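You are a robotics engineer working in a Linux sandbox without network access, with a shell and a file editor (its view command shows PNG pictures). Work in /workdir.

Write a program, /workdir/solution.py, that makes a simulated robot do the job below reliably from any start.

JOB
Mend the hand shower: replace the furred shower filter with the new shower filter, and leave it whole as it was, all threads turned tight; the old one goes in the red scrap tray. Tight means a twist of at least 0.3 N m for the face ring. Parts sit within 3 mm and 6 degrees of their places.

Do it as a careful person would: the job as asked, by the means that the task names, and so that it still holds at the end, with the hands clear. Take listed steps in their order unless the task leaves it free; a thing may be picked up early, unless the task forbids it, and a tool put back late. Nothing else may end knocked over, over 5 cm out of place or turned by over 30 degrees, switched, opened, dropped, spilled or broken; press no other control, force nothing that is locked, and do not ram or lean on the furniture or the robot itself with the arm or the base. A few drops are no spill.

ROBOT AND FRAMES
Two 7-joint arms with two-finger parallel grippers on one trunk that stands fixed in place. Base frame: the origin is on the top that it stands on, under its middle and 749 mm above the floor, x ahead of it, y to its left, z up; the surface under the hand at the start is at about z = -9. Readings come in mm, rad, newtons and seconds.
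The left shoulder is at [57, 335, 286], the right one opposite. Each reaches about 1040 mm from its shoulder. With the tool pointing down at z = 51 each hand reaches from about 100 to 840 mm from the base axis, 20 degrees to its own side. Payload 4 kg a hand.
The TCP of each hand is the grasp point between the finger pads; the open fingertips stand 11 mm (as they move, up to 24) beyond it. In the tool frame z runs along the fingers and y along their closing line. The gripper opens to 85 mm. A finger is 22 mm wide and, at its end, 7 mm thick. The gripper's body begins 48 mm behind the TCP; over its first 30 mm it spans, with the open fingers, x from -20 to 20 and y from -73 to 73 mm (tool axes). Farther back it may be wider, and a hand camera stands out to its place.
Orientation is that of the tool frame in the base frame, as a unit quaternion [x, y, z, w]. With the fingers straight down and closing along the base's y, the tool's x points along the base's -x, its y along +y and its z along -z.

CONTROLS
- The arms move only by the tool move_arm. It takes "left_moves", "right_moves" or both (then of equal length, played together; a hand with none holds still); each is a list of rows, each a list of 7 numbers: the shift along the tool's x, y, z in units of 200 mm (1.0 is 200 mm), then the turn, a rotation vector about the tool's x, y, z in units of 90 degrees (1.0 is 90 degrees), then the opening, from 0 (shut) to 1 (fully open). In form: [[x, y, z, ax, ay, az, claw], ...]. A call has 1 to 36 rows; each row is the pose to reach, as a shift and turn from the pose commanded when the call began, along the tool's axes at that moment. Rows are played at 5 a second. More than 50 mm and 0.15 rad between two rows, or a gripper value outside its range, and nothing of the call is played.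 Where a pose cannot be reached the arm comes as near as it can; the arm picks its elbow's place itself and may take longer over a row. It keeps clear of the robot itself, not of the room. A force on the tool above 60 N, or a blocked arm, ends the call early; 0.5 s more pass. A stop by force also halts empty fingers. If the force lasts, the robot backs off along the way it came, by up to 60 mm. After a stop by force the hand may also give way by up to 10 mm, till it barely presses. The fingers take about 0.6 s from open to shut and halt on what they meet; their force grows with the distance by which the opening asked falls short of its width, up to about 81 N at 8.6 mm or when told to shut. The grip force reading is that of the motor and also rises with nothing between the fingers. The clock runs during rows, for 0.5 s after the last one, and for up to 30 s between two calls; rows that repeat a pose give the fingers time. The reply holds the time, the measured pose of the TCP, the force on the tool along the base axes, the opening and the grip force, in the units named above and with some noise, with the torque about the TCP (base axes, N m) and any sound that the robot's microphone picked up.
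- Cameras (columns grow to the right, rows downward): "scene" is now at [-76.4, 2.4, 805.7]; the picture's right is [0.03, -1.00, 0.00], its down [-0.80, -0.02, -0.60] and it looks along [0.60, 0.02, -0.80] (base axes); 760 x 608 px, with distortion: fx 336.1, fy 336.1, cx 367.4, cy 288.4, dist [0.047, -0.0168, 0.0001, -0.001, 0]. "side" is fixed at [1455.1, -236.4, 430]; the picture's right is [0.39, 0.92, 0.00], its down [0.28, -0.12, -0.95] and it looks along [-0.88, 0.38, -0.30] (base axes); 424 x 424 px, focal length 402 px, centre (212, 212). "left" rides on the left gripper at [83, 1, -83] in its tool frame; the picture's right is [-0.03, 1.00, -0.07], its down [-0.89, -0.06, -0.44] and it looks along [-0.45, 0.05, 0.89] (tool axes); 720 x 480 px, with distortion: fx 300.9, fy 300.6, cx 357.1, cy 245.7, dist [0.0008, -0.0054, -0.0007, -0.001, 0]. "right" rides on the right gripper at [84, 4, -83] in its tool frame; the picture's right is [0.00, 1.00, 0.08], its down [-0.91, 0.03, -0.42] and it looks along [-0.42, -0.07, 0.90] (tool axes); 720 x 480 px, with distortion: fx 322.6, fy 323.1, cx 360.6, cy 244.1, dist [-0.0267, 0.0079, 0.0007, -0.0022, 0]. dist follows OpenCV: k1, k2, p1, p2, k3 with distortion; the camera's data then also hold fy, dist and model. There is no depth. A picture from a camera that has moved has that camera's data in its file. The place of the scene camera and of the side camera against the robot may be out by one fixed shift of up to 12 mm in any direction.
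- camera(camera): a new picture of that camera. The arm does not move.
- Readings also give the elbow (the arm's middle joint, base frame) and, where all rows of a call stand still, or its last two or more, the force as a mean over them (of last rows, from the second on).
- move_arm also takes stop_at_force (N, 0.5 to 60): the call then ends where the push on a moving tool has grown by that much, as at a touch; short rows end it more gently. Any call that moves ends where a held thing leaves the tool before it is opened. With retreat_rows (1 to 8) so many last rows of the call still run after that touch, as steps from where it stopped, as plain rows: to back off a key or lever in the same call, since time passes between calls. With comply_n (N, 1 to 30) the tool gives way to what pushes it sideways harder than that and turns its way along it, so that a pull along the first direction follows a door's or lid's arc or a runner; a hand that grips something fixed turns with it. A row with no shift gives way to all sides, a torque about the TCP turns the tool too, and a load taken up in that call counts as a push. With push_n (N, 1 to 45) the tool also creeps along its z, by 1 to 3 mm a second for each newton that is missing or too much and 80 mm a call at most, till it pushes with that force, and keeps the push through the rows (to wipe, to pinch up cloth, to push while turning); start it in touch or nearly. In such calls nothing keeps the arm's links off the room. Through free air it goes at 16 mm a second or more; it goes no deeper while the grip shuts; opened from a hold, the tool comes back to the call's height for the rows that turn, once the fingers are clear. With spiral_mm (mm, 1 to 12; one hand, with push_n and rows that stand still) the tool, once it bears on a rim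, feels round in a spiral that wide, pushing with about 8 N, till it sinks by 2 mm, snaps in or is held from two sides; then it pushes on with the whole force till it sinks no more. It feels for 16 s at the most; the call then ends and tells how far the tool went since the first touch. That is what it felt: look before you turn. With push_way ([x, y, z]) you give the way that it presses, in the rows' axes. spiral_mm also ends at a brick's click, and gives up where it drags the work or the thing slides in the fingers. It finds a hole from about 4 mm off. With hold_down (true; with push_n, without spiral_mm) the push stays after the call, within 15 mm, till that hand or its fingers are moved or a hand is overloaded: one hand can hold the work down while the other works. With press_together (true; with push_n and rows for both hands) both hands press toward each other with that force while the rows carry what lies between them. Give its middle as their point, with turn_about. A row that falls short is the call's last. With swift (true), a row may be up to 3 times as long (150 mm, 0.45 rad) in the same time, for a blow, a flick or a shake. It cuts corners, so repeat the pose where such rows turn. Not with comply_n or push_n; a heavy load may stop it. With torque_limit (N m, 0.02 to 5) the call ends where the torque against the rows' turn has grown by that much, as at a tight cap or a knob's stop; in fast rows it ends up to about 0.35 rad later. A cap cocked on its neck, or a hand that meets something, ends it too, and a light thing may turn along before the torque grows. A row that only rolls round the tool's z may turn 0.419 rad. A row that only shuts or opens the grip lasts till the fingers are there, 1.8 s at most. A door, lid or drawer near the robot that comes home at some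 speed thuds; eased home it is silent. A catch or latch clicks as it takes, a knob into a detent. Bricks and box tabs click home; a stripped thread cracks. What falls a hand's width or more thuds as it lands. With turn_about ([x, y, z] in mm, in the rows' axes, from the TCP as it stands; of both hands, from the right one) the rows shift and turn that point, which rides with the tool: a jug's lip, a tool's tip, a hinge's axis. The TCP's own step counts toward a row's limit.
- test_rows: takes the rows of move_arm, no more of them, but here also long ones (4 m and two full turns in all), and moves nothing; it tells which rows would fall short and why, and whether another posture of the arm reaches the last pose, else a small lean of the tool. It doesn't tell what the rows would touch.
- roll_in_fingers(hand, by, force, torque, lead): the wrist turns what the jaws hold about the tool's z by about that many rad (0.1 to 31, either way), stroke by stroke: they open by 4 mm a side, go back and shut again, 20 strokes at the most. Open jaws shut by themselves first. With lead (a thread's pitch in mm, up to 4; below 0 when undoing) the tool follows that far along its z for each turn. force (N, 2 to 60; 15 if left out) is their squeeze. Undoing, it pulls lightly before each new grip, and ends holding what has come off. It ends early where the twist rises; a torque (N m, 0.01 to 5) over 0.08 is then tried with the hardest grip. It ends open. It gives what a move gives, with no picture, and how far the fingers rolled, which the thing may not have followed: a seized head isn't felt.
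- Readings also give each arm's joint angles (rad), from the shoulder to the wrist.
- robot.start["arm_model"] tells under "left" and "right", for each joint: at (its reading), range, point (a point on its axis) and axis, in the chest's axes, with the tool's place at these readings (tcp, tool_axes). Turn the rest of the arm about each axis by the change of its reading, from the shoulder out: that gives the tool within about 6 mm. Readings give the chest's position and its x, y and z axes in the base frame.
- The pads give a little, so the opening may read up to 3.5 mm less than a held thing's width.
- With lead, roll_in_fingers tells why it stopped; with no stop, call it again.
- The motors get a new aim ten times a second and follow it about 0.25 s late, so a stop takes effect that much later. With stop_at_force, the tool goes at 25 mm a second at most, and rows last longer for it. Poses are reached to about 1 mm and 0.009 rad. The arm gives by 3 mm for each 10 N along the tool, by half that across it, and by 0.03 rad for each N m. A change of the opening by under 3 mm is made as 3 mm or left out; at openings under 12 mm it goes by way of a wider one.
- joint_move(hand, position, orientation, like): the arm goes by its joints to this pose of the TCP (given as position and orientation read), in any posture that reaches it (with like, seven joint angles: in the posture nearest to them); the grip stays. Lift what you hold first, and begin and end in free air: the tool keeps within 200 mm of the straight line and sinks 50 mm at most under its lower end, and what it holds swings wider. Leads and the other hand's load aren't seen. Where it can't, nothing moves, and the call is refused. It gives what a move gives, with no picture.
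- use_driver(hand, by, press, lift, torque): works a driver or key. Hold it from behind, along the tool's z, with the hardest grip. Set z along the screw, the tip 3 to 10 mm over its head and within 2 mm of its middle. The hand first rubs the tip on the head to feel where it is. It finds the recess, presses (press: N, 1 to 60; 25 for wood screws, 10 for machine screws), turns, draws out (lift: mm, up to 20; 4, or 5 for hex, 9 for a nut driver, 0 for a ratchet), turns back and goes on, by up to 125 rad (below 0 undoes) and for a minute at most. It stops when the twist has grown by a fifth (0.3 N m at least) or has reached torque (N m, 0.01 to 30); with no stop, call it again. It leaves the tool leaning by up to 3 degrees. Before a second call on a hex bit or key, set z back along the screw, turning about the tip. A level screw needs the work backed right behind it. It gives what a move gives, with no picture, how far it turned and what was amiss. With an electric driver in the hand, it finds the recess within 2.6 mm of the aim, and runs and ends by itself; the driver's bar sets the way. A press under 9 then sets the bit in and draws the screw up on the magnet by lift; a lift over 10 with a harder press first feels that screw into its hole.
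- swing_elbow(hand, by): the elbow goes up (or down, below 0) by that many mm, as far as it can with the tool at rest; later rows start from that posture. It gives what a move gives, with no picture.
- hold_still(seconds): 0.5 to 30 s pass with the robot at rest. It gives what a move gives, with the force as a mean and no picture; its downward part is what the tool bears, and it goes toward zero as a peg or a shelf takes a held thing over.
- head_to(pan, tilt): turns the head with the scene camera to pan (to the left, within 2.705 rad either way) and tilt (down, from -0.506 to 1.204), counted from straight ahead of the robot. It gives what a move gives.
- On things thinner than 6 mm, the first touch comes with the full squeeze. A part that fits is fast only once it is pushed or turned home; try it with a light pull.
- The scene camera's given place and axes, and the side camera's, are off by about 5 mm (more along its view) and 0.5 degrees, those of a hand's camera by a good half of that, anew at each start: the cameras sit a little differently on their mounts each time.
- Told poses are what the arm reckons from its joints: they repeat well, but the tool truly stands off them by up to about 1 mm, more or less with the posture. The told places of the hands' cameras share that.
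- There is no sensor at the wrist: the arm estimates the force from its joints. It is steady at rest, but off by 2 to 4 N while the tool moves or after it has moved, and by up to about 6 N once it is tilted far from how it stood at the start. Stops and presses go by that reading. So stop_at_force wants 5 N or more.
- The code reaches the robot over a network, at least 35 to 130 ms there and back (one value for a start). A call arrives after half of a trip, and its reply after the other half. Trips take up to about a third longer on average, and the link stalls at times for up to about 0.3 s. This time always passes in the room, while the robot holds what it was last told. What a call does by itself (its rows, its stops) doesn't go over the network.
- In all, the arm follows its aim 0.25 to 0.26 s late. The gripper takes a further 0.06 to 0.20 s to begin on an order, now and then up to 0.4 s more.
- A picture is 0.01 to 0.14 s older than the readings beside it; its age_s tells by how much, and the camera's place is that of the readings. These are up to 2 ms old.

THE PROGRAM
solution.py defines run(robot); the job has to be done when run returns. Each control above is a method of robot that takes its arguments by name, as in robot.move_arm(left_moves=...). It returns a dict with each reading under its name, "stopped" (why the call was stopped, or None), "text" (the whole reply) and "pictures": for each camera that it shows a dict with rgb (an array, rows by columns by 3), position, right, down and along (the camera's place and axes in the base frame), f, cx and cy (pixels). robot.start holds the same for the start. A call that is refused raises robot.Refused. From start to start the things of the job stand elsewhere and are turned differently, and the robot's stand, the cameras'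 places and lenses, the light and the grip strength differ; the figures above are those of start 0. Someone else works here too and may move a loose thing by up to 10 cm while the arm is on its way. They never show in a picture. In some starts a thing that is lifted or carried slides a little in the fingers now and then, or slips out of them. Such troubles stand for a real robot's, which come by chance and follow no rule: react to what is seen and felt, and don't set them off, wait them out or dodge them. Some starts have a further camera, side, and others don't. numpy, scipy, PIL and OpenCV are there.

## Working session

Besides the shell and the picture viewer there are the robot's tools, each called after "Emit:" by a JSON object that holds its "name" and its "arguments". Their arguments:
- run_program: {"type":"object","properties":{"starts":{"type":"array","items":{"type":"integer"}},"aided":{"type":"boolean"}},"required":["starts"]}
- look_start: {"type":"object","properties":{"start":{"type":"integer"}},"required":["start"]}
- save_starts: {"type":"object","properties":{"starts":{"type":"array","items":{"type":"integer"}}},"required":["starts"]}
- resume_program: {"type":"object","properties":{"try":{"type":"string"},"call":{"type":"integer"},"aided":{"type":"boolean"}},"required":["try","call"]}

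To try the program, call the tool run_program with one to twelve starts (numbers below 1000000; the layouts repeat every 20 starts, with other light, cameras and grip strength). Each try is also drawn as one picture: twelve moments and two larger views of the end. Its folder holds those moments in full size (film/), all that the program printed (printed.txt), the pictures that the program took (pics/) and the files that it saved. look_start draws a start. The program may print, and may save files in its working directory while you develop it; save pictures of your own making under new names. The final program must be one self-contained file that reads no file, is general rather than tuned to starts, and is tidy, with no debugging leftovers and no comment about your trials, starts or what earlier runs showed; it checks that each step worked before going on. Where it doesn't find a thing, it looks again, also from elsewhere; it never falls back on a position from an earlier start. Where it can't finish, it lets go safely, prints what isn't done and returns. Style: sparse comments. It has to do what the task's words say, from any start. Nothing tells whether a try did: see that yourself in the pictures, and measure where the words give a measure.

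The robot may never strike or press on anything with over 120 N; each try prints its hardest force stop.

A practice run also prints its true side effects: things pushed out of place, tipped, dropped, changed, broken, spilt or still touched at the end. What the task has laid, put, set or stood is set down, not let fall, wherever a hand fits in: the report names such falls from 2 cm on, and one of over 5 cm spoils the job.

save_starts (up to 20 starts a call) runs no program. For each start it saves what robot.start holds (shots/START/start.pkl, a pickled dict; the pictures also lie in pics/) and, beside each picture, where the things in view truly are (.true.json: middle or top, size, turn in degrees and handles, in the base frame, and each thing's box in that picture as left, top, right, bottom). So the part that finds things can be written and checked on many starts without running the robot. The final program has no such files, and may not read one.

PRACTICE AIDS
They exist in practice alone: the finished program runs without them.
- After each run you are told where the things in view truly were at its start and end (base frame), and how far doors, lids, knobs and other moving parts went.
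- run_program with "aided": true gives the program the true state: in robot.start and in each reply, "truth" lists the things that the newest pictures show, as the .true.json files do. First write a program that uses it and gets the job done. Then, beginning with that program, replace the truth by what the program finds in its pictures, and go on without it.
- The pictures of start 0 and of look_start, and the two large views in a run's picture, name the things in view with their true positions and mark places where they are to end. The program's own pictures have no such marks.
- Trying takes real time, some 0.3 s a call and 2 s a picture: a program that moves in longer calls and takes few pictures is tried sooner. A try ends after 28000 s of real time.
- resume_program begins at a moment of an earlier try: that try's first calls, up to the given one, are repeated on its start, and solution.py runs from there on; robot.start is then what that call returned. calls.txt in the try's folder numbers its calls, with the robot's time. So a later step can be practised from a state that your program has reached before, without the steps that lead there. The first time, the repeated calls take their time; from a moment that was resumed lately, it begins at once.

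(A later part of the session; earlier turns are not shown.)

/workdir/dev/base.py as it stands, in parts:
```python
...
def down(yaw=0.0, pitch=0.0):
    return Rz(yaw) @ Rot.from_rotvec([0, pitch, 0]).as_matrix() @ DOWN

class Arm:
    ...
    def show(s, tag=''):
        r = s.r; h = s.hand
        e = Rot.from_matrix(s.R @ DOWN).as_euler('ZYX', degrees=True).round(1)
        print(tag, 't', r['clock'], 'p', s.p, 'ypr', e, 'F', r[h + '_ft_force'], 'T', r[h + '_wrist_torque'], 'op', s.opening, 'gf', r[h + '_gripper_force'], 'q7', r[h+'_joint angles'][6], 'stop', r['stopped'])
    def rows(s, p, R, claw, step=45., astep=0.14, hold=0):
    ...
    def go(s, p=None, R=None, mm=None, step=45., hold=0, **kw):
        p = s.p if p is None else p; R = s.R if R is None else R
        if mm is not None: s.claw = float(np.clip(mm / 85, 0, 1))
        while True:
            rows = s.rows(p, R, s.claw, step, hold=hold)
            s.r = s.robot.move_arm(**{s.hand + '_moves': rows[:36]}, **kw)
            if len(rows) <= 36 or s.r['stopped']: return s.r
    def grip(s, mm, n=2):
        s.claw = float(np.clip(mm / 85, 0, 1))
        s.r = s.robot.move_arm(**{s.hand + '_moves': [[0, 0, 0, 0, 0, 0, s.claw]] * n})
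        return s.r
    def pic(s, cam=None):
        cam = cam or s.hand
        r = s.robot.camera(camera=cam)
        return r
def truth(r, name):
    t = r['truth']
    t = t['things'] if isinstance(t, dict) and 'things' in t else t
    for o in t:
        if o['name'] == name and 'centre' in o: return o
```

Emit:
{"name": "run_program", "arguments": {"starts": [0], "aided": true}}

```text
start 0: the program ran to its end; ended at 22 s after 17 calls; force stops 0; side effects: none; picture: runs/002_start0/film.png
truly, at the start (base frame, mm): new shower filter middle [373.0, 60.0, 9.0], turned 153.0 degrees; spray face middle [515.0, 8.0, 49.0], turned 7.0 degrees; face ring middle [515.0, 8.0, 41.0], turned 7.0 degrees; red scrap tray top [736.0, 142.0, 3.0], turned -30.0 degrees; bin liner roll middle [448.0, 354.0, 76.0], turned 131.0 degrees; hand shower body middle [586.0, 17.0, 25.0], turned 7.0 degrees; shower repair board middle [538.0, 48.0, 12.0], turned 7.0 degrees; shampoo dispenser bottle middle [234.0, -332.0, 56.0], turned -19.0 degrees; red scrap tray middle [736.0, 142.0, 10.0], turned -30.0 degrees; hand shower leaflet middle [814.0, 365.0, 124.0], turned 9.0 degrees
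truly, at the end (base frame, mm): new shower filter middle [373.0, 60.0, 9.0], turned 153.0 degrees; spray face middle [515.0, 8.0, 49.0], turned 7.0 degrees; face ring middle [515.0, 8.0, 41.0], turned 7.0 degrees; red scrap tray top [736.0, 142.0, 3.0], turned -30.0 degrees; hand shower body middle [586.0, 17.0, 25.0], turned 7.0 degrees; shower repair board middle [538.0, 48.0, 12.0], turned 7.0 degrees; bin liner roll middle [448.0, 354.0, 76.0], turned 131.0 degrees; red scrap tray middle [736.0, 142.0, 10.0], turned -30.0 degrees; hand shower leaflet middle [814.0, 365.0, 124.0], turned 9.0 degrees; shampoo dispenser bottle middle [234.0, -332.0, 56.0], turned -19.0 degrees
': [234.0, -332.0, 56.0], 'size': [49.0, 49.0, 130.0], 'yaw': -19.0, 'tilt': 0, 'foot_top_z': [-9.0, 121.0]}, {'name': 'red scrap tray', 'centre': [736.0, 142.0, 10.0], 'size': [104.0, 84.0, 24.0], 'yaw': -30.0, 'tilt': 0, 'foot_top_z': [-2.0, 22.0]}, {'name': 'hand shower leaflet', 'centre': [814.0, 365.0, 124.0], 'size': [420.0, 193.0, 265.0], 'yaw': 9.0, 'tilt': 0, 'foot_top_z': [-9.0, 256.0]}]
above t 2.8 p [515.9   7.4 161.5] ypr [0. 0. 0.] F [-1.2, -0.3, -0.6] T [0.17, -0.23, -0.12] op 85.3 gf 0.0 q7 2.14 stop None
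clock: 2.8
left_position: [474.1, 265.5, 308.9]
left_orientation: [0.0, 1.0, 0.0, 0.0]
left_ft_force: [0.0, -0.1, 0.1]
left_wrist_torque: [0.01, -0.02, 0.03]
left_opening: 85.3
left_gripper_force: 0.1
left_joint angles: [-0.574, 0.494, -1.145, 1.506, 0.45, 1.433, 2.555]
left_elbow: [217.9, 443.0, 659.0]
right_position: [515.9, 7.4, 161.5]
right_orientation: [0.0, 1.0, 0.0, 0.0]
right_ft_force: [-1.2, -0.3, -0.6]
right_wrist_torque: [0.17, -0.23, -0.12]
right_opening: 85.3
right_gripper_force: 0.0
right_joint angles: [0.291, 0.841, -0.71, 1.244, 0.539, 1.243, 2.14]
right_elbow: [359.9, -247.0, 569.2]
right joints allow a turn about the tool's z of: [6.109, -1.047]
chest position: [0.1, 0.0, 285.7]
chest axes: [[1.0, 0.0, 0.0], [0.0, 1.0, 0.0], [0.0, 0.0, 1.0]]
head pan, tilt: [0.03, 0.923]
['stopped', 'text', 'clock', 'left_position', 'left_orientation', 'left_ft_force', 'left_wrist_torque', 'left_opening', 'left_gripper_force', 'left_joint angles', 'left_elbow', 'right_position', 'right_orientation', 'right_ft_force', 'right_wrist_torque', 'right_opening', 'right_gripper_force', 'right_joint angles', 'right_elbow', "right joints allow a turn about the tool's z of", 'chest position', 'chest axes', 'head pan, tilt', 'truth', 'pictures'] []
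['stopped', 'text', 'taken', 'truth', 'pictures'] taken
close t 4.6 p [514.6   8.6  86.2] ypr [0. 0. 0.] F [0.2, -0.9, 2.1] T [0.22, 0.01, -0.04] op 85.3 gf 0.1 q7 2.089 stop None
straight t 6.1 p [555.2   8.5 110.3] ypr [ 0.1 23.   0.1] F [-0.1, 0.5, 1.4] T [-0.02, -0.09, 0.08] op 85.3 gf 0.0 q7 2.47 stop None
oblique t 8.5 p [484.2   7.7  86.3] ypr [ -0.  -28.8   0.1] F [0.4, -1.9, -1.3] T [0.32, -0.04, 0.22] op 85.3 gf 0.1 q7 1.375 stop None
oblique t 11.8 p [514.9 -22.1  86.2] ypr [ 89.7 -39.8   0.3] F [0.7, 0.1, -1.0] T [0.21, 0.13, 0.04] op 85.3 gf 0.1 q7 2.379 stop None
pre t 22.3 p [514.9   7.4 100.2] ypr [-0.1  0.1 -0.1] F [-2.5, 0.7, -0.5] T [0.05, -0.33, -0.03] op 85.3 gf 0.2 q7 0.037 stop None
```

```bash
cd /workdir; ls runs/002_start0 runs/002_start0/pics; cat runs/002_start0/calls.txt | cut -c1-200
```

```text
runs/002_start0:
calls.txt
film
film.png
pics
printed.txt
solution.py

runs/002_start0/pics:
000_left.json
000_left.png
000_right.json
000_right.png
000_scene.json
000_scene.png
000_side.json
000_side.png
002_right.json
002_right.png
004_right.json
004_right.png
007_right.json
007_right.png
009_right.json
009_right.png
012_right.json
012_right.png
017_right.json
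017_right.png
1 2.8 s move_arm
2 2.8 s camera
3 4.6 s move_arm
4 4.7 s camera
5 6.1 s move_arm
6 6.2 s camera
7 8.5 s move_arm
8 8.6 s camera
9 11.8 s move_arm
10 11.9 s camera
11 15.2 s move_arm
12 16.6 s move_arm
13 17.5 s move_arm
14 17.6 s camera
15 18.6 s move_arm
16 20.8 s move_arm
17 22.3 s move_arm
```

View /workdir/runs/002_start0/film.png

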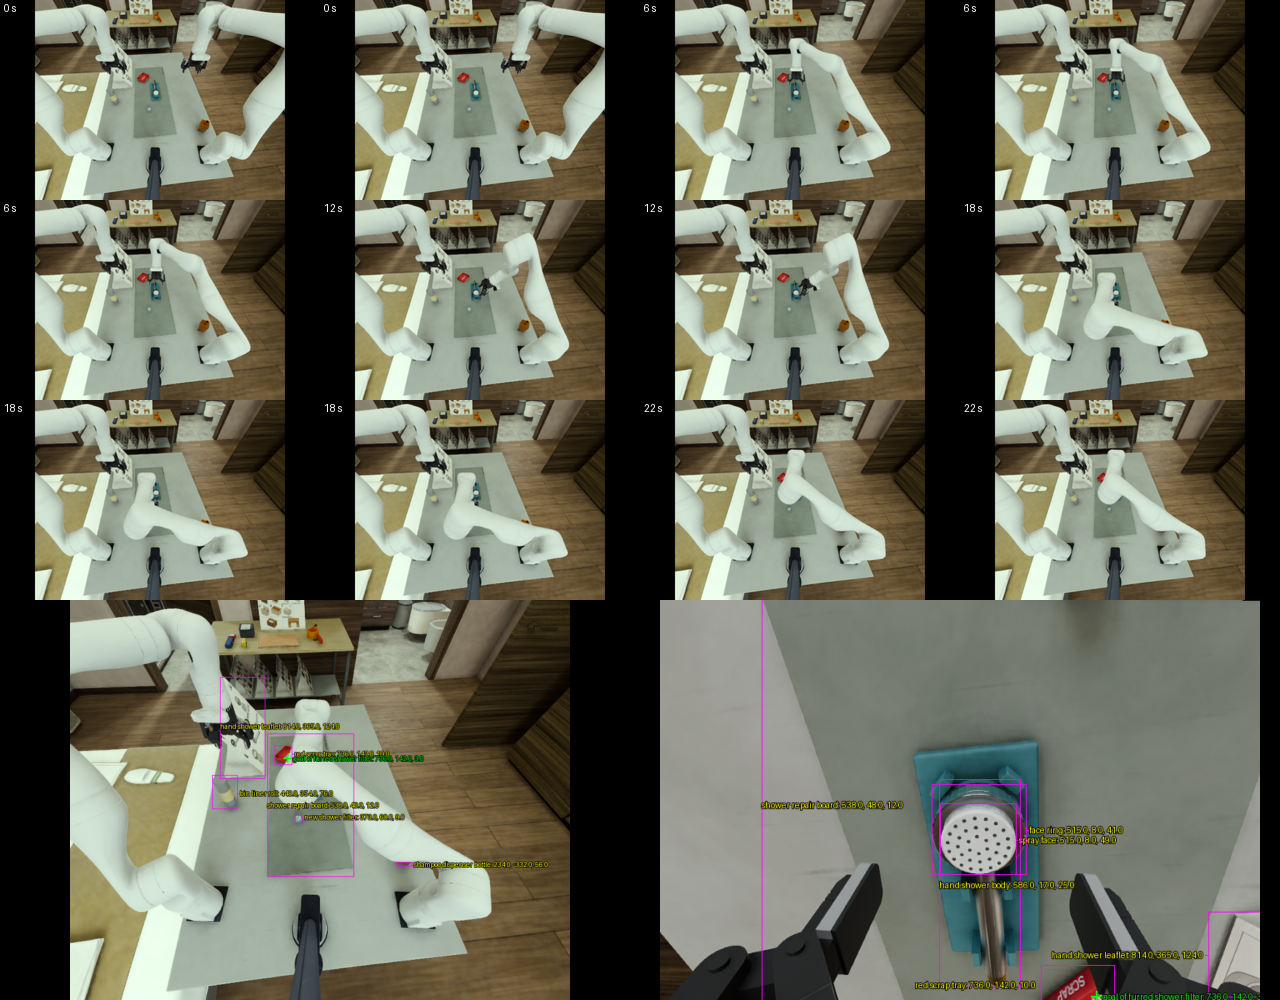

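```bash
cd /workdir; cat > dev/mont.py <<'EOF'
import sys,cv2,numpy as np
def mont(ims,cols):
    h=max(i.shape[0] for i in ims); w=max(i.shape[1] for i in ims)
    ims=[cv2.copyMakeBorder(i,0,h-i.shape[0],0,w-i.shape[1],cv2.BORDER_CONSTANT) for i in ims]
    while len(ims)%cols: ims.append(np.zeros_like(ims[0]))
    return np.vstack([np.hstack(ims[j:j+cols]) for j in range(0,len(ims),cols)])
if __name__=='__main__':
    # out cols scale x0,y0,x1,y1 files
    out,cols,sc,box=sys.argv[1],int(sys.argv[2]),float(sys.argv[3]),list(map(int,sys.argv[4].split(',')))
    ims=[]
    for f in sys.argv[5:]:
        im=cv2.imread(f)[box[1]:box[3],box[0]:box[2]]
        im=cv2.resize(im,None,fx=sc,fy=sc,interpolation=cv2.INTER_CUBIC if sc>1 else cv2.INTER_AREA)
        cv2.putText(im,f.split('/')[-1][:-4],(3,14),0,0.5,(0,255,255),1)
        ims.append(im)
    cv2.imwrite(out,mont(ims,cols))
EOF
python3 dev/mont.py v/a.png 2 2 180,60,540,360 runs/002_start0/pics/0{04,07,09,12}_right.png;  python3 dev/mont.py v/b.png 1 3 280,160,480,360 runs/002_start0/pics/017_right.png
```

```text
(no output)
```

View /workdir/v/a.png

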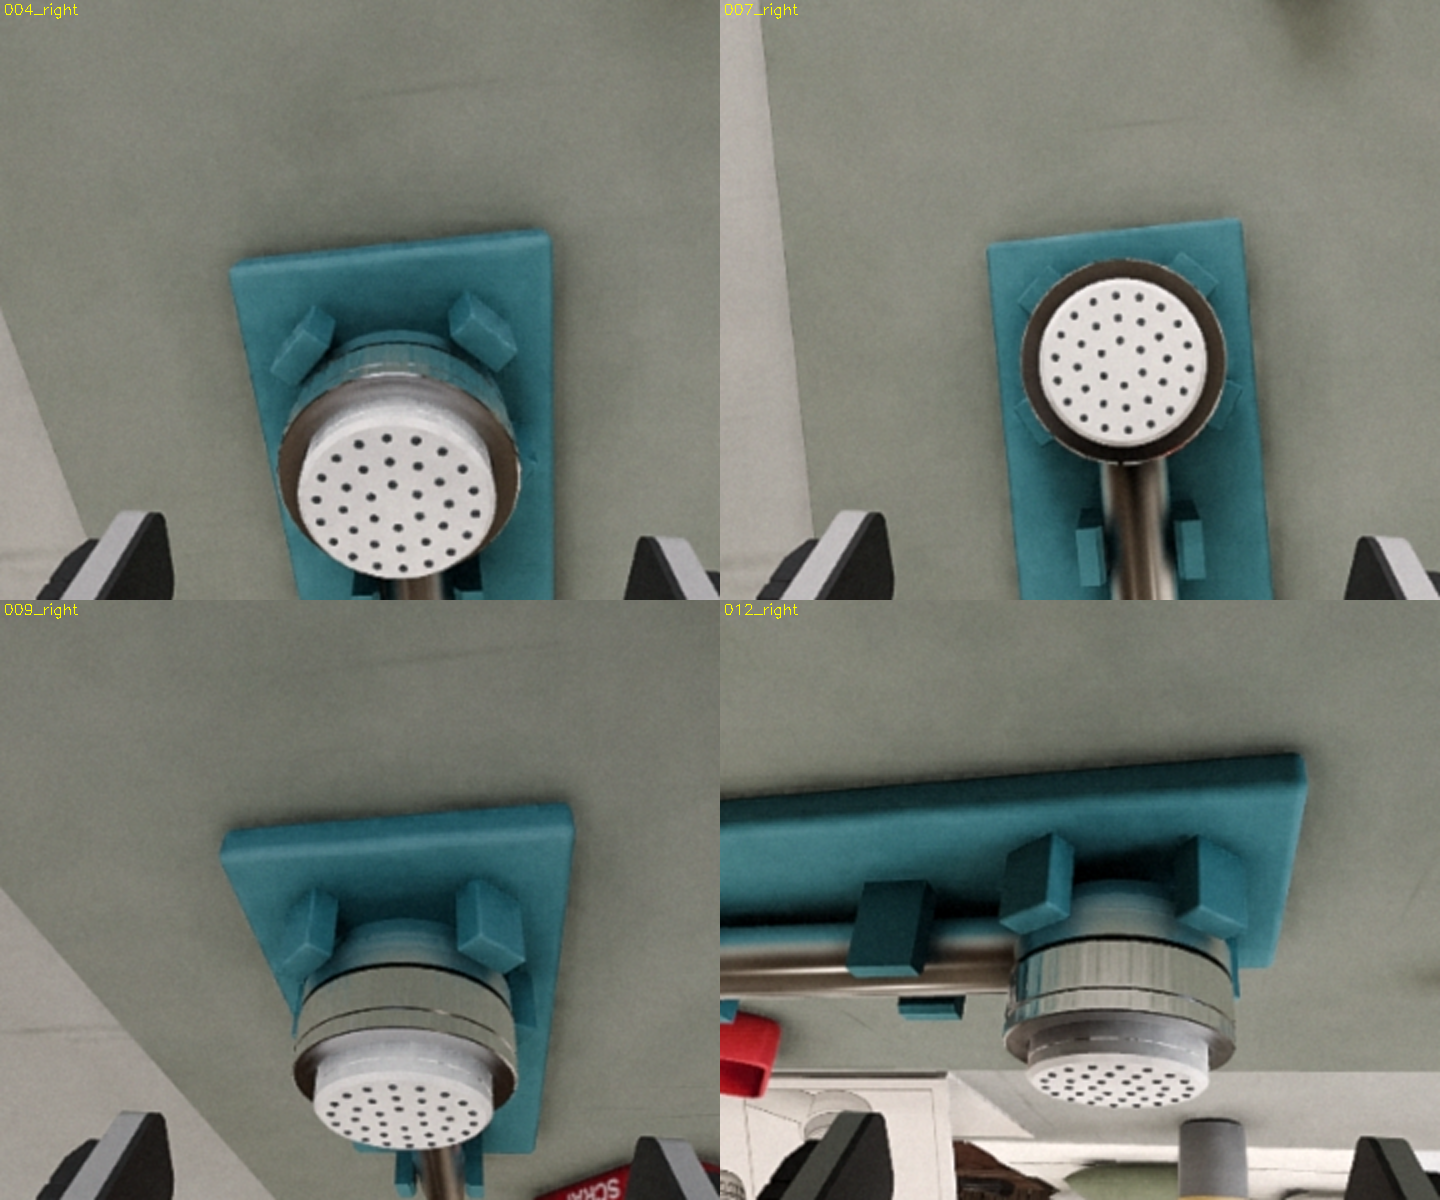

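View /workdir/v/b.png

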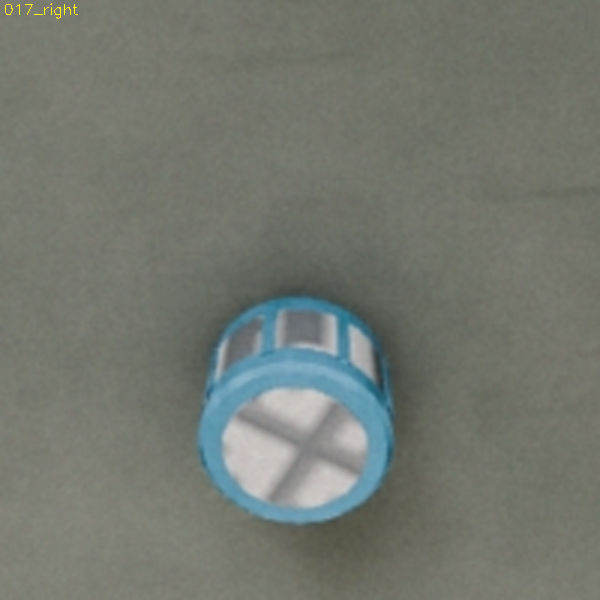

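```bash
cd /workdir; cat > dev/e2.py <<'EOF'
def tr(r, names=('face ring','spray face','hand shower body','furred shower filter')):
    for n in names:
        o = truth(r, n)
        if o: print('     ', n, o['centre'], o['size'], 'yaw', o['yaw'], 'tilt', o['tilt'], o['foot_top_z'])
def extra(r):
    print('   >>', [l for l in r['text'].split('\n') if not l.startswith(('left_','right_','chest','head','clock'))])
def run(robot):
    a = Arm(robot, 'right')
    ring = truth(robot.start, 'face ring'); c = np.array(ring['centre'])
    for mm in (0, 27, 42, 54, 85):
        a.go([420, -20, 45], down(), mm=mm, hold=3)
        a.go([420, -20, 0], down(), step=2, stop_at_force=6); a.show(f'touch {mm}'); extra(a.r)
        a.r = robot.hold_still(seconds=0.5); a.show('  still')
    a.go([420, -20, 120], down(), mm=85)
    a.go(c + [0, 0, 70], down(), mm=70); a.go(c + [0, 0, 16], down(), step=15); a.go(c + [0, 0, 16], down(), hold=1); a.show('at')
    a.pic()
    a.grip(53, 4); a.show('grip'); a.pic()
    a.grip(44, 4); a.show('grip hard')
    for k in range(10):
        print(a.r["right joints allow a turn about the tool's z of"])
        a.r = robot.move_arm(right_moves=[[0,0,0,0,0,-0.1*i/1.5708,a.claw] for i in (0.5,1,1,1)]); a.show('turn'); extra(a.r)
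    tr(a.pic())
    a.r = robot.roll_in_fingers(hand='right', by=-6.28, force=20, lead=-2.0); a.show('roll'); extra(a.r); tr(a.pic())
    a.r = robot.roll_in_fingers(hand='right', by=-20, force=20, lead=-2.0); a.show('roll'); extra(a.r); tr(a.pic())
EOF
cat dev/base.py dev/e2.py > solution.py
```

```text
(no output)
```

Emit:
{"name": "run_program", "arguments": {"starts": [0], "aided": true}}

```text
start 0: the program ran to its end; ended at 133 s after 38 calls; force stops 0; side effects: wj shower ring is still touched; picture: runs/003_start0/film.png
truly, at the start (base frame, mm): new shower filter middle [373.0, 60.0, 9.0], turned 153.0 degrees; spray face middle [515.0, 8.0, 49.0], turned 7.0 degrees; face ring middle [515.0, 8.0, 41.0], turned 7.0 degrees; red scrap tray top [736.0, 142.0, 3.0], turned -30.0 degrees; bin liner roll middle [448.0, 354.0, 76.0], turned 131.0 degrees; hand shower body middle [586.0, 17.0, 25.0], turned 7.0 degrees; shower repair board middle [538.0, 48.0, 12.0], turned 7.0 degrees; shampoo dispenser bottle middle [234.0, -332.0, 56.0], turned -19.0 degrees; red scrap tray middle [736.0, 142.0, 10.0], turned -30.0 degrees; hand shower leaflet middle [814.0, 365.0, 124.0], turned 9.0 degrees
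truly, at the end (base frame, mm): new shower filter middle [373.0, 60.0, 9.0], turned 153.0 degrees; spray face middle [515.0, 7.0, 49.0], turned 8.0 degrees; face ring middle [515.0, 7.0, 50.0], turned 54.0 degrees; red scrap tray top [736.0, 142.0, 3.0], turned -30.0 degrees; hand shower body middle [586.0, 17.0, 25.0], turned 8.0 degrees; shower repair board middle [538.0, 48.0, 12.0], turned 7.0 degrees; bin liner roll middle [448.0, 354.0, 76.0], turned 131.0 degrees; red scrap tray middle [736.0, 142.0, 10.0], turned -30.0 degrees; hand shower leaflet middle [814.0, 365.0, 124.0], turned 9.0 degrees; shampoo dispenser bottle middle [234.0, -332.0, 56.0], turned -19.0 degrees
F [0.0, -1.8, 2.0] T [0.24, -0.08, 0.08] op 53.2 gf 72.1 q7 2.503 stop None
   >> ["right joints allow a turn about the tool's z of: [6.283, -0.698]"]
[6.283, -0.698]
turn t 49.6 p [515.4   8.5  57. ] ypr [34.3 -0.1 -0.1] F [0.9, -0.5, 1.2] T [0.11, 0.07, 0.01] op 53.2 gf 72.6 q7 2.588 stop None
   >> ["right joints allow a turn about the tool's z of: [6.283, -0.524]"]
[6.283, -0.524]
turn t 51.0 p [515.5   8.4  57. ] ypr [40.3 -0.1 -0.1] F [0.4, -0.4, 0.8] T [0.13, 0.05, -0.06] op 53.2 gf 72.1 q7 2.681 stop None
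   >> ["right joints allow a turn about the tool's z of: [6.283, -0.524]"]
[6.283, -0.524]
turn t 52.4 p [515.5   8.3  57. ] ypr [45.9 -0.1 -0.2] F [0.5, -1.1, 1.4] T [0.25, 0.01, 0.05] op 53.2 gf 72.2 q7 2.77 stop None
   >> ["right joints allow a turn about the tool's z of: [6.283, -0.349]"]
[6.283, -0.349]
turn t 53.8 p [515.6   8.2  57. ] ypr [51.4 -0.2 -0.2] F [-0.6, -1.7, 1.3] T [0.26, -0.14, 0.09] op 53.2 gf 72.2 q7 2.857 stop None
   >> ["right joints allow a turn about the tool's z of: [6.283, -0.349]"]
[6.283, -0.349]
turn t 55.2 p [515.6   8.1  57.1] ypr [57.6 -0.1 -0.2] F [-0.5, -0.8, 0.9] T [0.24, -0.1, 0.05] op 53.2 gf 73.0 q7 2.951 stop None
   >> ["right joints allow a turn about the tool's z of: [6.283, -0.175]"]
      face ring [516.0, 8.0, 42.0] [54.0, 54.0, 16.0] yaw 65.0 tilt 0 [34.0, 49.0]
      spray face [516.0, 8.0, 49.0] [47.0, 46.0, 16.0] yaw 7.0 tilt 0 [41.0, 58.0]
      hand shower body [587.0, 17.0, 25.0] [197.0, 54.0, 32.0] yaw 7.0 tilt 0 [10.0, 41.0]
roll t 106.8 p [515.    7.8  61.2] ypr [-1.225e+02  1.000e-01  7.000e-01] F [0.5, -0.2, 1.0] T [0.04, 0.05, -0.1] op 65.9 gf 0.1 q7 0.258 stop None
   >> ['fingers rolled: -6.283', 'strokes: 4']
      face ring [515.0, 7.0, 43.0] [54.0, 54.0, 16.0] yaw 65.0 tilt 0 [35.0, 51.0]
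      spray face [516.0, 7.0, 49.0] [47.0, 46.0, 16.0] yaw 8.0 tilt 0 [41.0, 57.0]
      hand shower body [586.0, 17.0, 25.0] [197.0, 54.0, 32.0] yaw 8.0 tilt 0 [10.0, 41.0]
roll t 132.7 p [514.5   7.2  69.1] ypr [47.2 -0.3 -0.8] F [1.0, 0.7, -1.3] T [0.1, 0.09, -0.06] op 53.2 gf 80.0 q7 2.777 stop it has come off its thread and is still held
   >> ['fingers rolled: -6.109', 'strokes: 3', 'stopped: it has come off its thread and is still held']
      face ring [515.0, 7.0, 51.0] [54.0, 54.0, 16.0] yaw 54.0 tilt 2 [42.0, 59.0]
      spray face [515.0, 7.0, 49.0] [47.0, 46.0, 16.0] yaw 8.0 tilt 0 [41.0, 57.0]
      hand shower body [586.0, 17.0, 25.0] [197.0, 54.0, 32.0] yaw 8.0 tilt 0 [10.0, 41.0]
```

```bash
cd /workdir; grep -v "^\[\|>> \[\"right joints allow a turn about the tool's z of: [^\"]*\"\]" runs/003_start0/printed.txt | head -30; ls runs/003_start0/pics/*.png; python3 dev/mont.py v/a.png 2 1.5 160,200,560,480 $(ls runs/003_start0/pics/*right.png | tail -4)
```

```text
touch 0 t 6.1 p [419.9 -19.7  22.4] ypr [-0.1  0.1 -0. ] F [0.3, -0.6, 2.5] T [0.22, 0.06, 0.13] op 0.0 gf 60.3 q7 1.862 stop stopped in row 14 (right hand): the force on the tool changed by as much as was asked; the commanded pose now lies on the row's line, as far along as the tool got
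   >> ["right joints allow a turn about the tool's z of: [6.283, -1.571]", "stopped in row 14 (right hand): the force on the tool changed by as much as was asked; the commanded pose now lies on the row's line, as far along as the tool got"]
  still t 7.2 p [420.1 -19.8  22.4] ypr [-0.2  0.1 -0. ] F [0.7, -0.4, 2.2] T [0.22, 0.07, 0.14] op 0.0 gf 60.2 q7 1.862 stop None
touch 27 t 12.1 p [419.9 -19.2  22.1] ypr [ 0.3 -0.3 -0. ] F [0.4, 0.3, 1.3] T [0.11, 0.0, 0.01] op 26.7 gf 0.1 q7 1.859 stop stopped in row 14 (right hand): the force on the tool changed by as much as was asked; the commanded pose now lies on the row's line, as far along as the tool got
   >> ["right joints allow a turn about the tool's z of: [6.283, -1.571]", "stopped in row 14 (right hand): the force on the tool changed by as much as was asked; the commanded pose now lies on the row's line, as far along as the tool got"]
  still t 13.2 p [420.  -19.4  22.2] ypr [ 0.3 -0.3 -0. ] F [0.2, 0.2, 0.7] T [0.11, -0.01, 0.03] op 26.7 gf 0.1 q7 1.857 stop None
touch 42 t 18.2 p [419.7 -19.4  20.5] ypr [-0.1  0.2 -0. ] F [-0.4, -0.7, 2.5] T [0.16, 0.0, 0.02] op 42.0 gf 0.0 q7 1.857 stop stopped in row 15 (right hand): the force on the tool changed by as much as was asked; the commanded pose now lies on the row's line, as far along as the tool got
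   >> ["right joints allow a turn about the tool's z of: [6.283, -1.571]", "stopped in row 15 (right hand): the force on the tool changed by as much as was asked; the commanded pose now lies on the row's line, as far along as the tool got"]
  still t 19.3 p [419.9 -19.4  20.5] ypr [-0.1  0.2 -0. ] F [-0.1, -0.5, 2.0] T [0.16, -0.01, 0.01] op 42.0 gf 0.1 q7 1.857 stop None
touch 54 t 24.3 p [419.6 -20.2  18.8] ypr [-0.1 -0.2  0. ] F [-1.5, 0.5, 1.4] T [0.02, -0.18, -0.02] op 54.0 gf 0.0 q7 1.845 stop stopped in row 15 (right hand): the force on the tool changed by as much as was asked; the commanded pose now lies on the row's line, as far along as the tool got
   >> ["right joints allow a turn about the tool's z of: [6.283, -1.571]", "stopped in row 15 (right hand): the force on the tool changed by as much as was asked; the commanded pose now lies on the row's line, as far along as the tool got"]
  still t 25.4 p [419.7 -20.2  18.8] ypr [-0.1 -0.3  0. ] F [-1.5, 0.6, 1.1] T [0.02, -0.18, -0.02] op 54.0 gf 0.0 q7 1.845 stop None
touch 85 t 31.3 p [420.3 -19.8   9.5] ypr [-0.1  0.3 -0.1] F [0.6, 0.1, 1.9] T [0.17, 0.13, 0.08] op 84.8 gf 0.1 q7 1.845 stop stopped in row 20 (right hand): the force on the tool changed by as much as was asked; the commanded pose now lies on the row's line, as far along as the tool got
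   >> ["right joints allow a turn about the tool's z of: [6.283, -1.571]", "stopped in row 20 (right hand): the force on the tool changed by as much as was asked; the commanded pose now lies on the row's line, as far along as the tool got"]
  still t 32.4 p [420.3 -19.6   9.5] ypr [-0.1  0.3 -0.1] F [0.8, 0.4, 1.6] T [0.15, 0.12, 0.08] op 84.8 gf 0.0 q7 1.845 stop None
at t 37.5 p [515.3   8.2  56.7] ypr [ 0.  -0.2  0. ] F [0.2, -0.2, 1.6] T [0.12, 0.01, -0.01] op 70.0 gf 0.1 q7 2.065 stop None
grip t 39.4 p [515.2   8.2  56.7] ypr [-0.1 -0.1  0. ] F [0.3, 0.0, 1.5] T [0.1, 0.01, -0.02] op 53.6 gf 2.8 q7 2.065 stop None
grip hard t 41.3 p [515.2   8.2  56.9] ypr [ 0.  -0.2 -0.1] F [0.2, -0.2, 2.2] T [0.09, 0.02, -0.02] op 53.2 gf 72.6 q7 2.065 stop None
turn t 42.7 p [515.4   7.6  56.9] ypr [ 5.2 -0.1 -0.3] F [-0.8, -2.3, 2.2] T [-0.01, 0.12, -0.34] op 53.2 gf 71.9 q7 2.143 stop None
turn t 44.1 p [515.5   7.6  57. ] ypr [10.9 -0.1 -0.2] F [-0.4, -3.0, 1.8] T [0.02, 0.05, -0.39] op 53.2 gf 72.3 q7 2.231 stop None
turn t 45.5 p [515.4   8.2  56.9] ypr [16.9 -0.  -0.5] F [-0.2, -1.9, 0.9] T [-0.03, -0.16, -0.21] op 53.2 gf 72.0 q7 2.321 stop None
turn t 46.8 p [515.5   7.7  56.9] ypr [22.8 -0.2 -0.2] F [0.4, -1.0, 1.7] T [0.07, 0.11, -0.3] op 53.2 gf 72.6 q7 2.414 stop None
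turn t 48.2 p [515.4   8.5  56.9] ypr [28.7 -0.1 -0.1] F [0.0, -1.8, 2.0] T [0.24, -0.08, 0.08] op 53.2 gf 72.1 q7 2.503 stop None
turn t 49.6 p [515.4   8.5  57. ] ypr [34.3 -0.1 -0.1] F [0.9, -0.5, 1.2] T [0.11, 0.07, 0.01] op 53.2 gf 72.6 q7 2.588 stop None
turn t 51.0 p [515.5   8.4  57. ] ypr [40.3 -0.1 -0.1] F [0.4, -0.4, 0.8] T [0.13, 0.05, -0.06] op 53.2 gf 72.1 q7 2.681 stop None
turn t 52.4 p [515.5   8.3  57. ] ypr [45.9 -0.1 -0.2] F [0.5, -1.1, 1.4] T [0.25, 0.01, 0.05] op 53.2 gf 72.2 q7 2.77 stop None
turn t 53.8 p [515.6   8.2  57. ] ypr [51.4 -0.2 -0.2] F [-0.6, -1.7, 1.3] T [0.26, -0.14, 0.09] op 53.2 gf 72.2 q7 2.857 stop None
turn t 55.2 p [515.6   8.1  57.1] ypr [57.6 -0.1 -0.2] F [-0.5, -0.8, 0.9] T [0.24, -0.1, 0.05] op 53.2 gf 73.0 q7 2.951 stop None
      face ring [516.0, 8.0, 42.0] [54.0, 54.0, 16.0] yaw 65.0 tilt 0 [34.0, 49.0]
      spray face [516.0, 8.0, 49.0] [47.0, 46.0, 16.0] yaw 7.0 tilt 0 [41.0, 58.0]
runs/003_start0/pics/000_left.png
runs/003_start0/pics/000_right.png
runs/003_start0/pics/000_scene.png
runs/003_start0/pics/000_side.png
runs/003_start0/pics/026_right.png
runs/003_start0/pics/028_right.png
runs/003_start0/pics/043_right.png
runs/003_start0/pics/046_right.png
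runs/003_start0/pics/049_right.png
```

View /workdir/v/a.png

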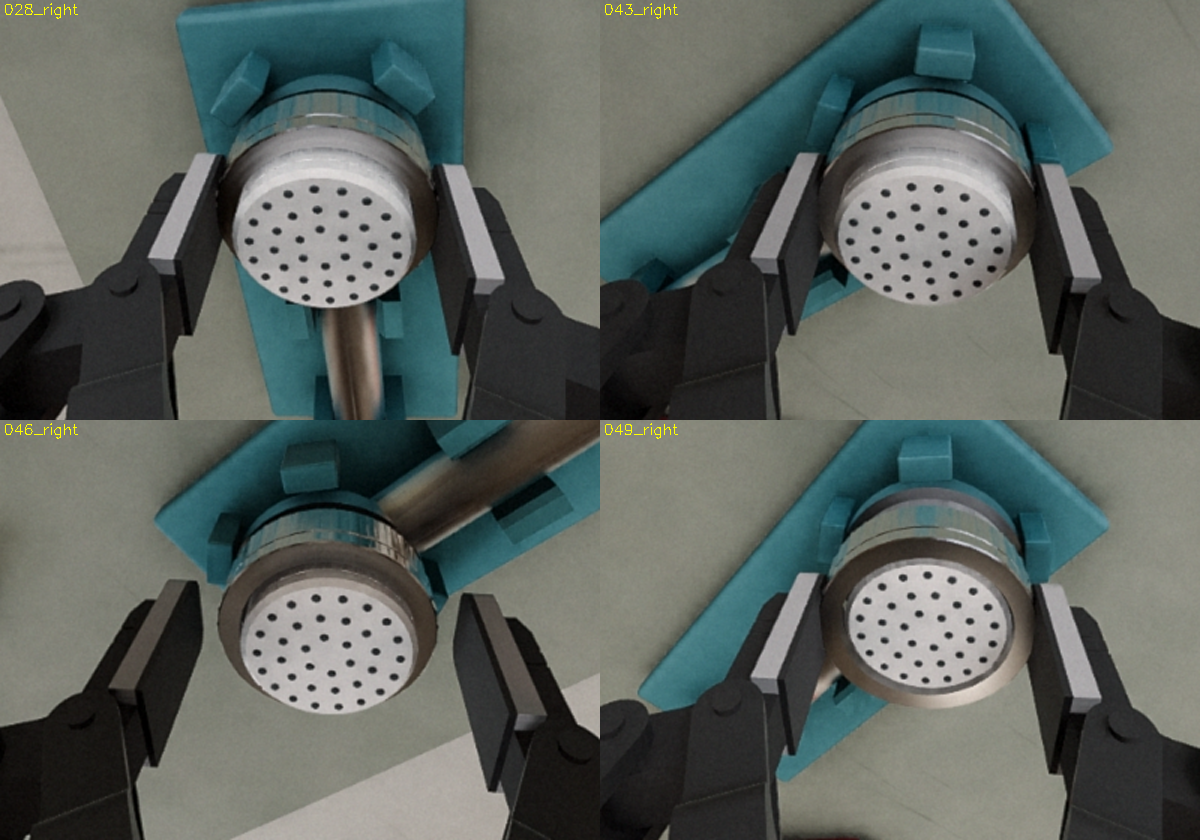

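```bash
cd /workdir; cat >> dev/base.py <<'EOF'
def tr(r, names=('face ring','spray face','hand shower body','furred shower filter','new shower filter')):
    for n in names:
        o = truth(r, n)
        if o: print('     ', n, o['centre'], o['size'], 'yaw', o['yaw'], 'tilt', o['tilt'], o['foot_top_z'])
def extra(r):
    x = [l for l in r['text'].split('\n') if not l.startswith(('left','right','chest','head','clock','stopped'))]
    if x: print('   >>', x)
EOF
sed -i "s/'stop', r\['stopped'\])/'stop', str(r['stopped'])[:90])/" dev/base.py
cat > dev/e3.py <<'EOF'
def run(robot):
    a = Arm(robot, 'right'); a.claw = 44/85
    c = np.array([515, 7.5, 0])
    a.go(a.p + [0,0,40], step=10); a.show('lift'); 
    a.go(a.p, down()); tr(a.pic())
    a.go([420,-60,110], down()); a.go([420,-60,30], down()); a.go([420,-60,10], down(), step=2, stop_at_force=6); a.show('set'); a.grip(70); a.go([420,-60,60]); tr(a.pic())
    a.go([420,-60,110]); a.go(c+[0,0,110]); a.go(c+[0,0,85]); tr(a.pic())
    a.go(c + [-30, 0, 86], down(0, -0.5)); a.pic()
    a.go(c+[0,0,100], down(), mm=60); a.go(c+[0,0,70], down(), step=10); a.go(c+[0,0,70], down()); a.grip(38,3); a.show('face grip'); tr(a.pic())
    for k in range(4):
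        a.go(a.p+[0,0,2], step=1, hold=2); a.show('lift')
    a.go(c+[0,0,110]); tr(a.pic())
    a.go([440,20,110], down()); a.go([440,20,35], down()); a.go([440,20,10], down(), step=2, stop_at_force=6); a.show('set'); a.grip(60); a.go([440,20,60]); tr(a.pic())
    a.go([440,20,110]); a.go(c+[0,0,110]); a.go(c+[0,0,80]); tr(a.pic())
    a.go(c + [-30, 0, 80], down(0, -0.5)); a.pic()
    a.go(c+[0,0,100], down(), mm=45)
EOF
cat dev/base.py dev/e3.py > solution.py; tail -3 runs/003_start0/calls.txt
```

```text
36 106.9 s camera
37 132.7 s roll_in_fingers
38 132.8 s camera
```

Emit:
{"name": "resume_program", "arguments": {"try": "003_start0", "call": 37, "aided": true}}

```text
start 0: the program ran to its end; ended at 171 s after 39 calls; force stops 0; side effects: none; picture: runs/004_start0/film.png
truly, at the start (base frame, mm): new shower filter middle [373.0, 60.0, 9.0], turned 153.0 degrees; spray face middle [515.0, 8.0, 49.0], turned 7.0 degrees; face ring middle [515.0, 8.0, 41.0], turned 7.0 degrees; red scrap tray top [736.0, 142.0, 3.0], turned -30.0 degrees; bin liner roll middle [448.0, 354.0, 76.0], turned 131.0 degrees; hand shower body middle [586.0, 17.0, 25.0], turned 7.0 degrees; shower repair board middle [538.0, 48.0, 12.0], turned 7.0 degrees; shampoo dispenser bottle middle [234.0, -332.0, 56.0], turned -19.0 degrees; red scrap tray middle [736.0, 142.0, 10.0], turned -30.0 degrees; hand shower leaflet middle [814.0, 365.0, 124.0], turned 9.0 degrees
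truly, at the end (base frame, mm): new shower filter middle [373.0, 60.0, 9.0], turned 153.0 degrees; spray face middle [439.0, 21.0, 7.0], turned 11.0 degrees; face ring middle [419.0, -59.0, 6.0], turned 7.0 degrees; furred shower filter middle [515.0, 7.0, 42.0], turned 8.0 degrees; red scrap tray top [736.0, 142.0, 3.0], turned -30.0 degrees; hand shower body middle [586.0, 17.0, 25.0], turned 8.0 degrees; shower repair board middle [538.0, 48.0, 12.0], turned 7.0 degrees; bin liner roll middle [448.0, 354.0, 76.0], turned 131.0 degrees; red scrap tray middle [736.0, 142.0, 10.0], turned -30.0 degrees; hand shower leaflet middle [814.0, 365.0, 124.0], turned 9.0 degrees; shampoo dispenser bottle middle [234.0, -332.0, 56.0], turned -19.0 degrees
-1.7, -1.1, 1.4] T [0.17, -0.29, 0.05] op 41.6 gf 20.4 q7 2.096 stop None
      face ring [419.0, -59.0, 6.0] [54.0, 54.0, 16.0] yaw 7.0 tilt 0 [-2.0, 14.0]
      spray face [515.0, 7.0, 49.0] [47.0, 46.0, 16.0] yaw 8.0 tilt 0 [41.0, 57.0]
      hand shower body [586.0, 17.0, 25.0] [197.0, 54.0, 32.0] yaw 8.0 tilt 0 [10.0, 41.0]
      new shower filter [373.0, 60.0, 9.0] [27.0, 27.0, 20.0] yaw 153.0 tilt 0 [-2.0, 19.0]
lift t 153.6 p [515.3   6.9  72.6] ypr [-0.3  0.1  0.1] F [-1.3, -1.1, 0.7] T [0.11, -0.3, -0.04] op 41.6 gf 20.6 q7 2.096 stop None
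lift t 155.2 p [515.2   7.   74.8] ypr [-0.3  0.1  0.1] F [-1.9, -1.1, 0.3] T [0.14, -0.26, 0.04] op 41.6 gf 20.3 q7 2.098 stop None
lift t 156.7 p [515.    7.   76.6] ypr [-0.3  0.1  0.1] F [-1.3, -1.0, -0.3] T [0.12, -0.19, -0.07] op 41.6 gf 20.4 q7 2.098 stop None
lift t 158.3 p [514.9   7.   78.1] ypr [-0.3  0.1  0.1] F [-0.9, -0.9, -0.8] T [0.19, -0.18, -0.01] op 41.6 gf 19.9 q7 2.1 stop None
      face ring [419.0, -59.0, 6.0] [54.0, 54.0, 16.0] yaw 7.0 tilt 0 [-2.0, 14.0]
      spray face [515.0, 8.0, 90.0] [47.0, 46.0, 16.0] yaw 8.0 tilt 0 [81.0, 98.0]
      hand shower body [586.0, 17.0, 25.0] [197.0, 54.0, 32.0] yaw 8.0 tilt 0 [10.0, 41.0]
      furred shower filter [515.0, 7.0, 42.0] [27.0, 27.0, 20.0] yaw 8.0 tilt 0 [32.0, 52.0]
      new shower filter [373.0, 60.0, 9.0] [27.0, 27.0, 20.0] yaw 153.0 tilt 0 [-2.0, 19.0]
set t 162.7 p [439.8  20.5  31.5] ypr [0.  0.3 0. ] F [-0.7, -2.1, 0.5] T [0.45, -0.13, 0.03] op 41.2 gf 17.6 q7 1.909 stop stopped in row 5 (right hand): the force on the tool changed by as much as was asked; the 
      face ring [419.0, -59.0, 6.0] [54.0, 54.0, 16.0] yaw 7.0 tilt 0 [-2.0, 14.0]
      spray face [439.0, 21.0, 7.0] [47.0, 46.0, 16.0] yaw 11.0 tilt 0 [-2.0, 15.0]
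      hand shower body [586.0, 17.0, 25.0] [197.0, 54.0, 32.0] yaw 8.0 tilt 0 [10.0, 41.0]
      furred shower filter [515.0, 7.0, 42.0] [27.0, 27.0, 20.0] yaw 8.0 tilt 0 [32.0, 52.0]
      new shower filter [373.0, 60.0, 9.0] [27.0, 27.0, 20.0] yaw 153.0 tilt 0 [-2.0, 19.0]
      face ring [419.0, -59.0, 6.0] [54.0, 54.0, 16.0] yaw 7.0 tilt 0 [-2.0, 14.0]
      spray face [439.0, 21.0, 7.0] [47.0, 46.0, 16.0] yaw 11.0 tilt 0 [-2.0, 15.0]
      hand shower body [586.0, 17.0, 25.0] [197.0, 54.0, 32.0] yaw 8.0 tilt 0 [10.0, 41.0]
      furred shower filter [515.0, 7.0, 42.0] [27.0, 27.0, 20.0] yaw 8.0 tilt 0 [32.0, 52.0]
      new shower filter [373.0, 60.0, 9.0] [27.0, 27.0, 20.0] yaw 153.0 tilt 0 [-2.0, 19.0]
```

```bash
cd /workdir; ls runs/004_start0/pics/*.png | wc -l; python3 dev/mont.py v/a.png 3 1.6 190,150,530,440 $(ls runs/004_start0/pics/*right.png | tail -9)
```

```text
9
```

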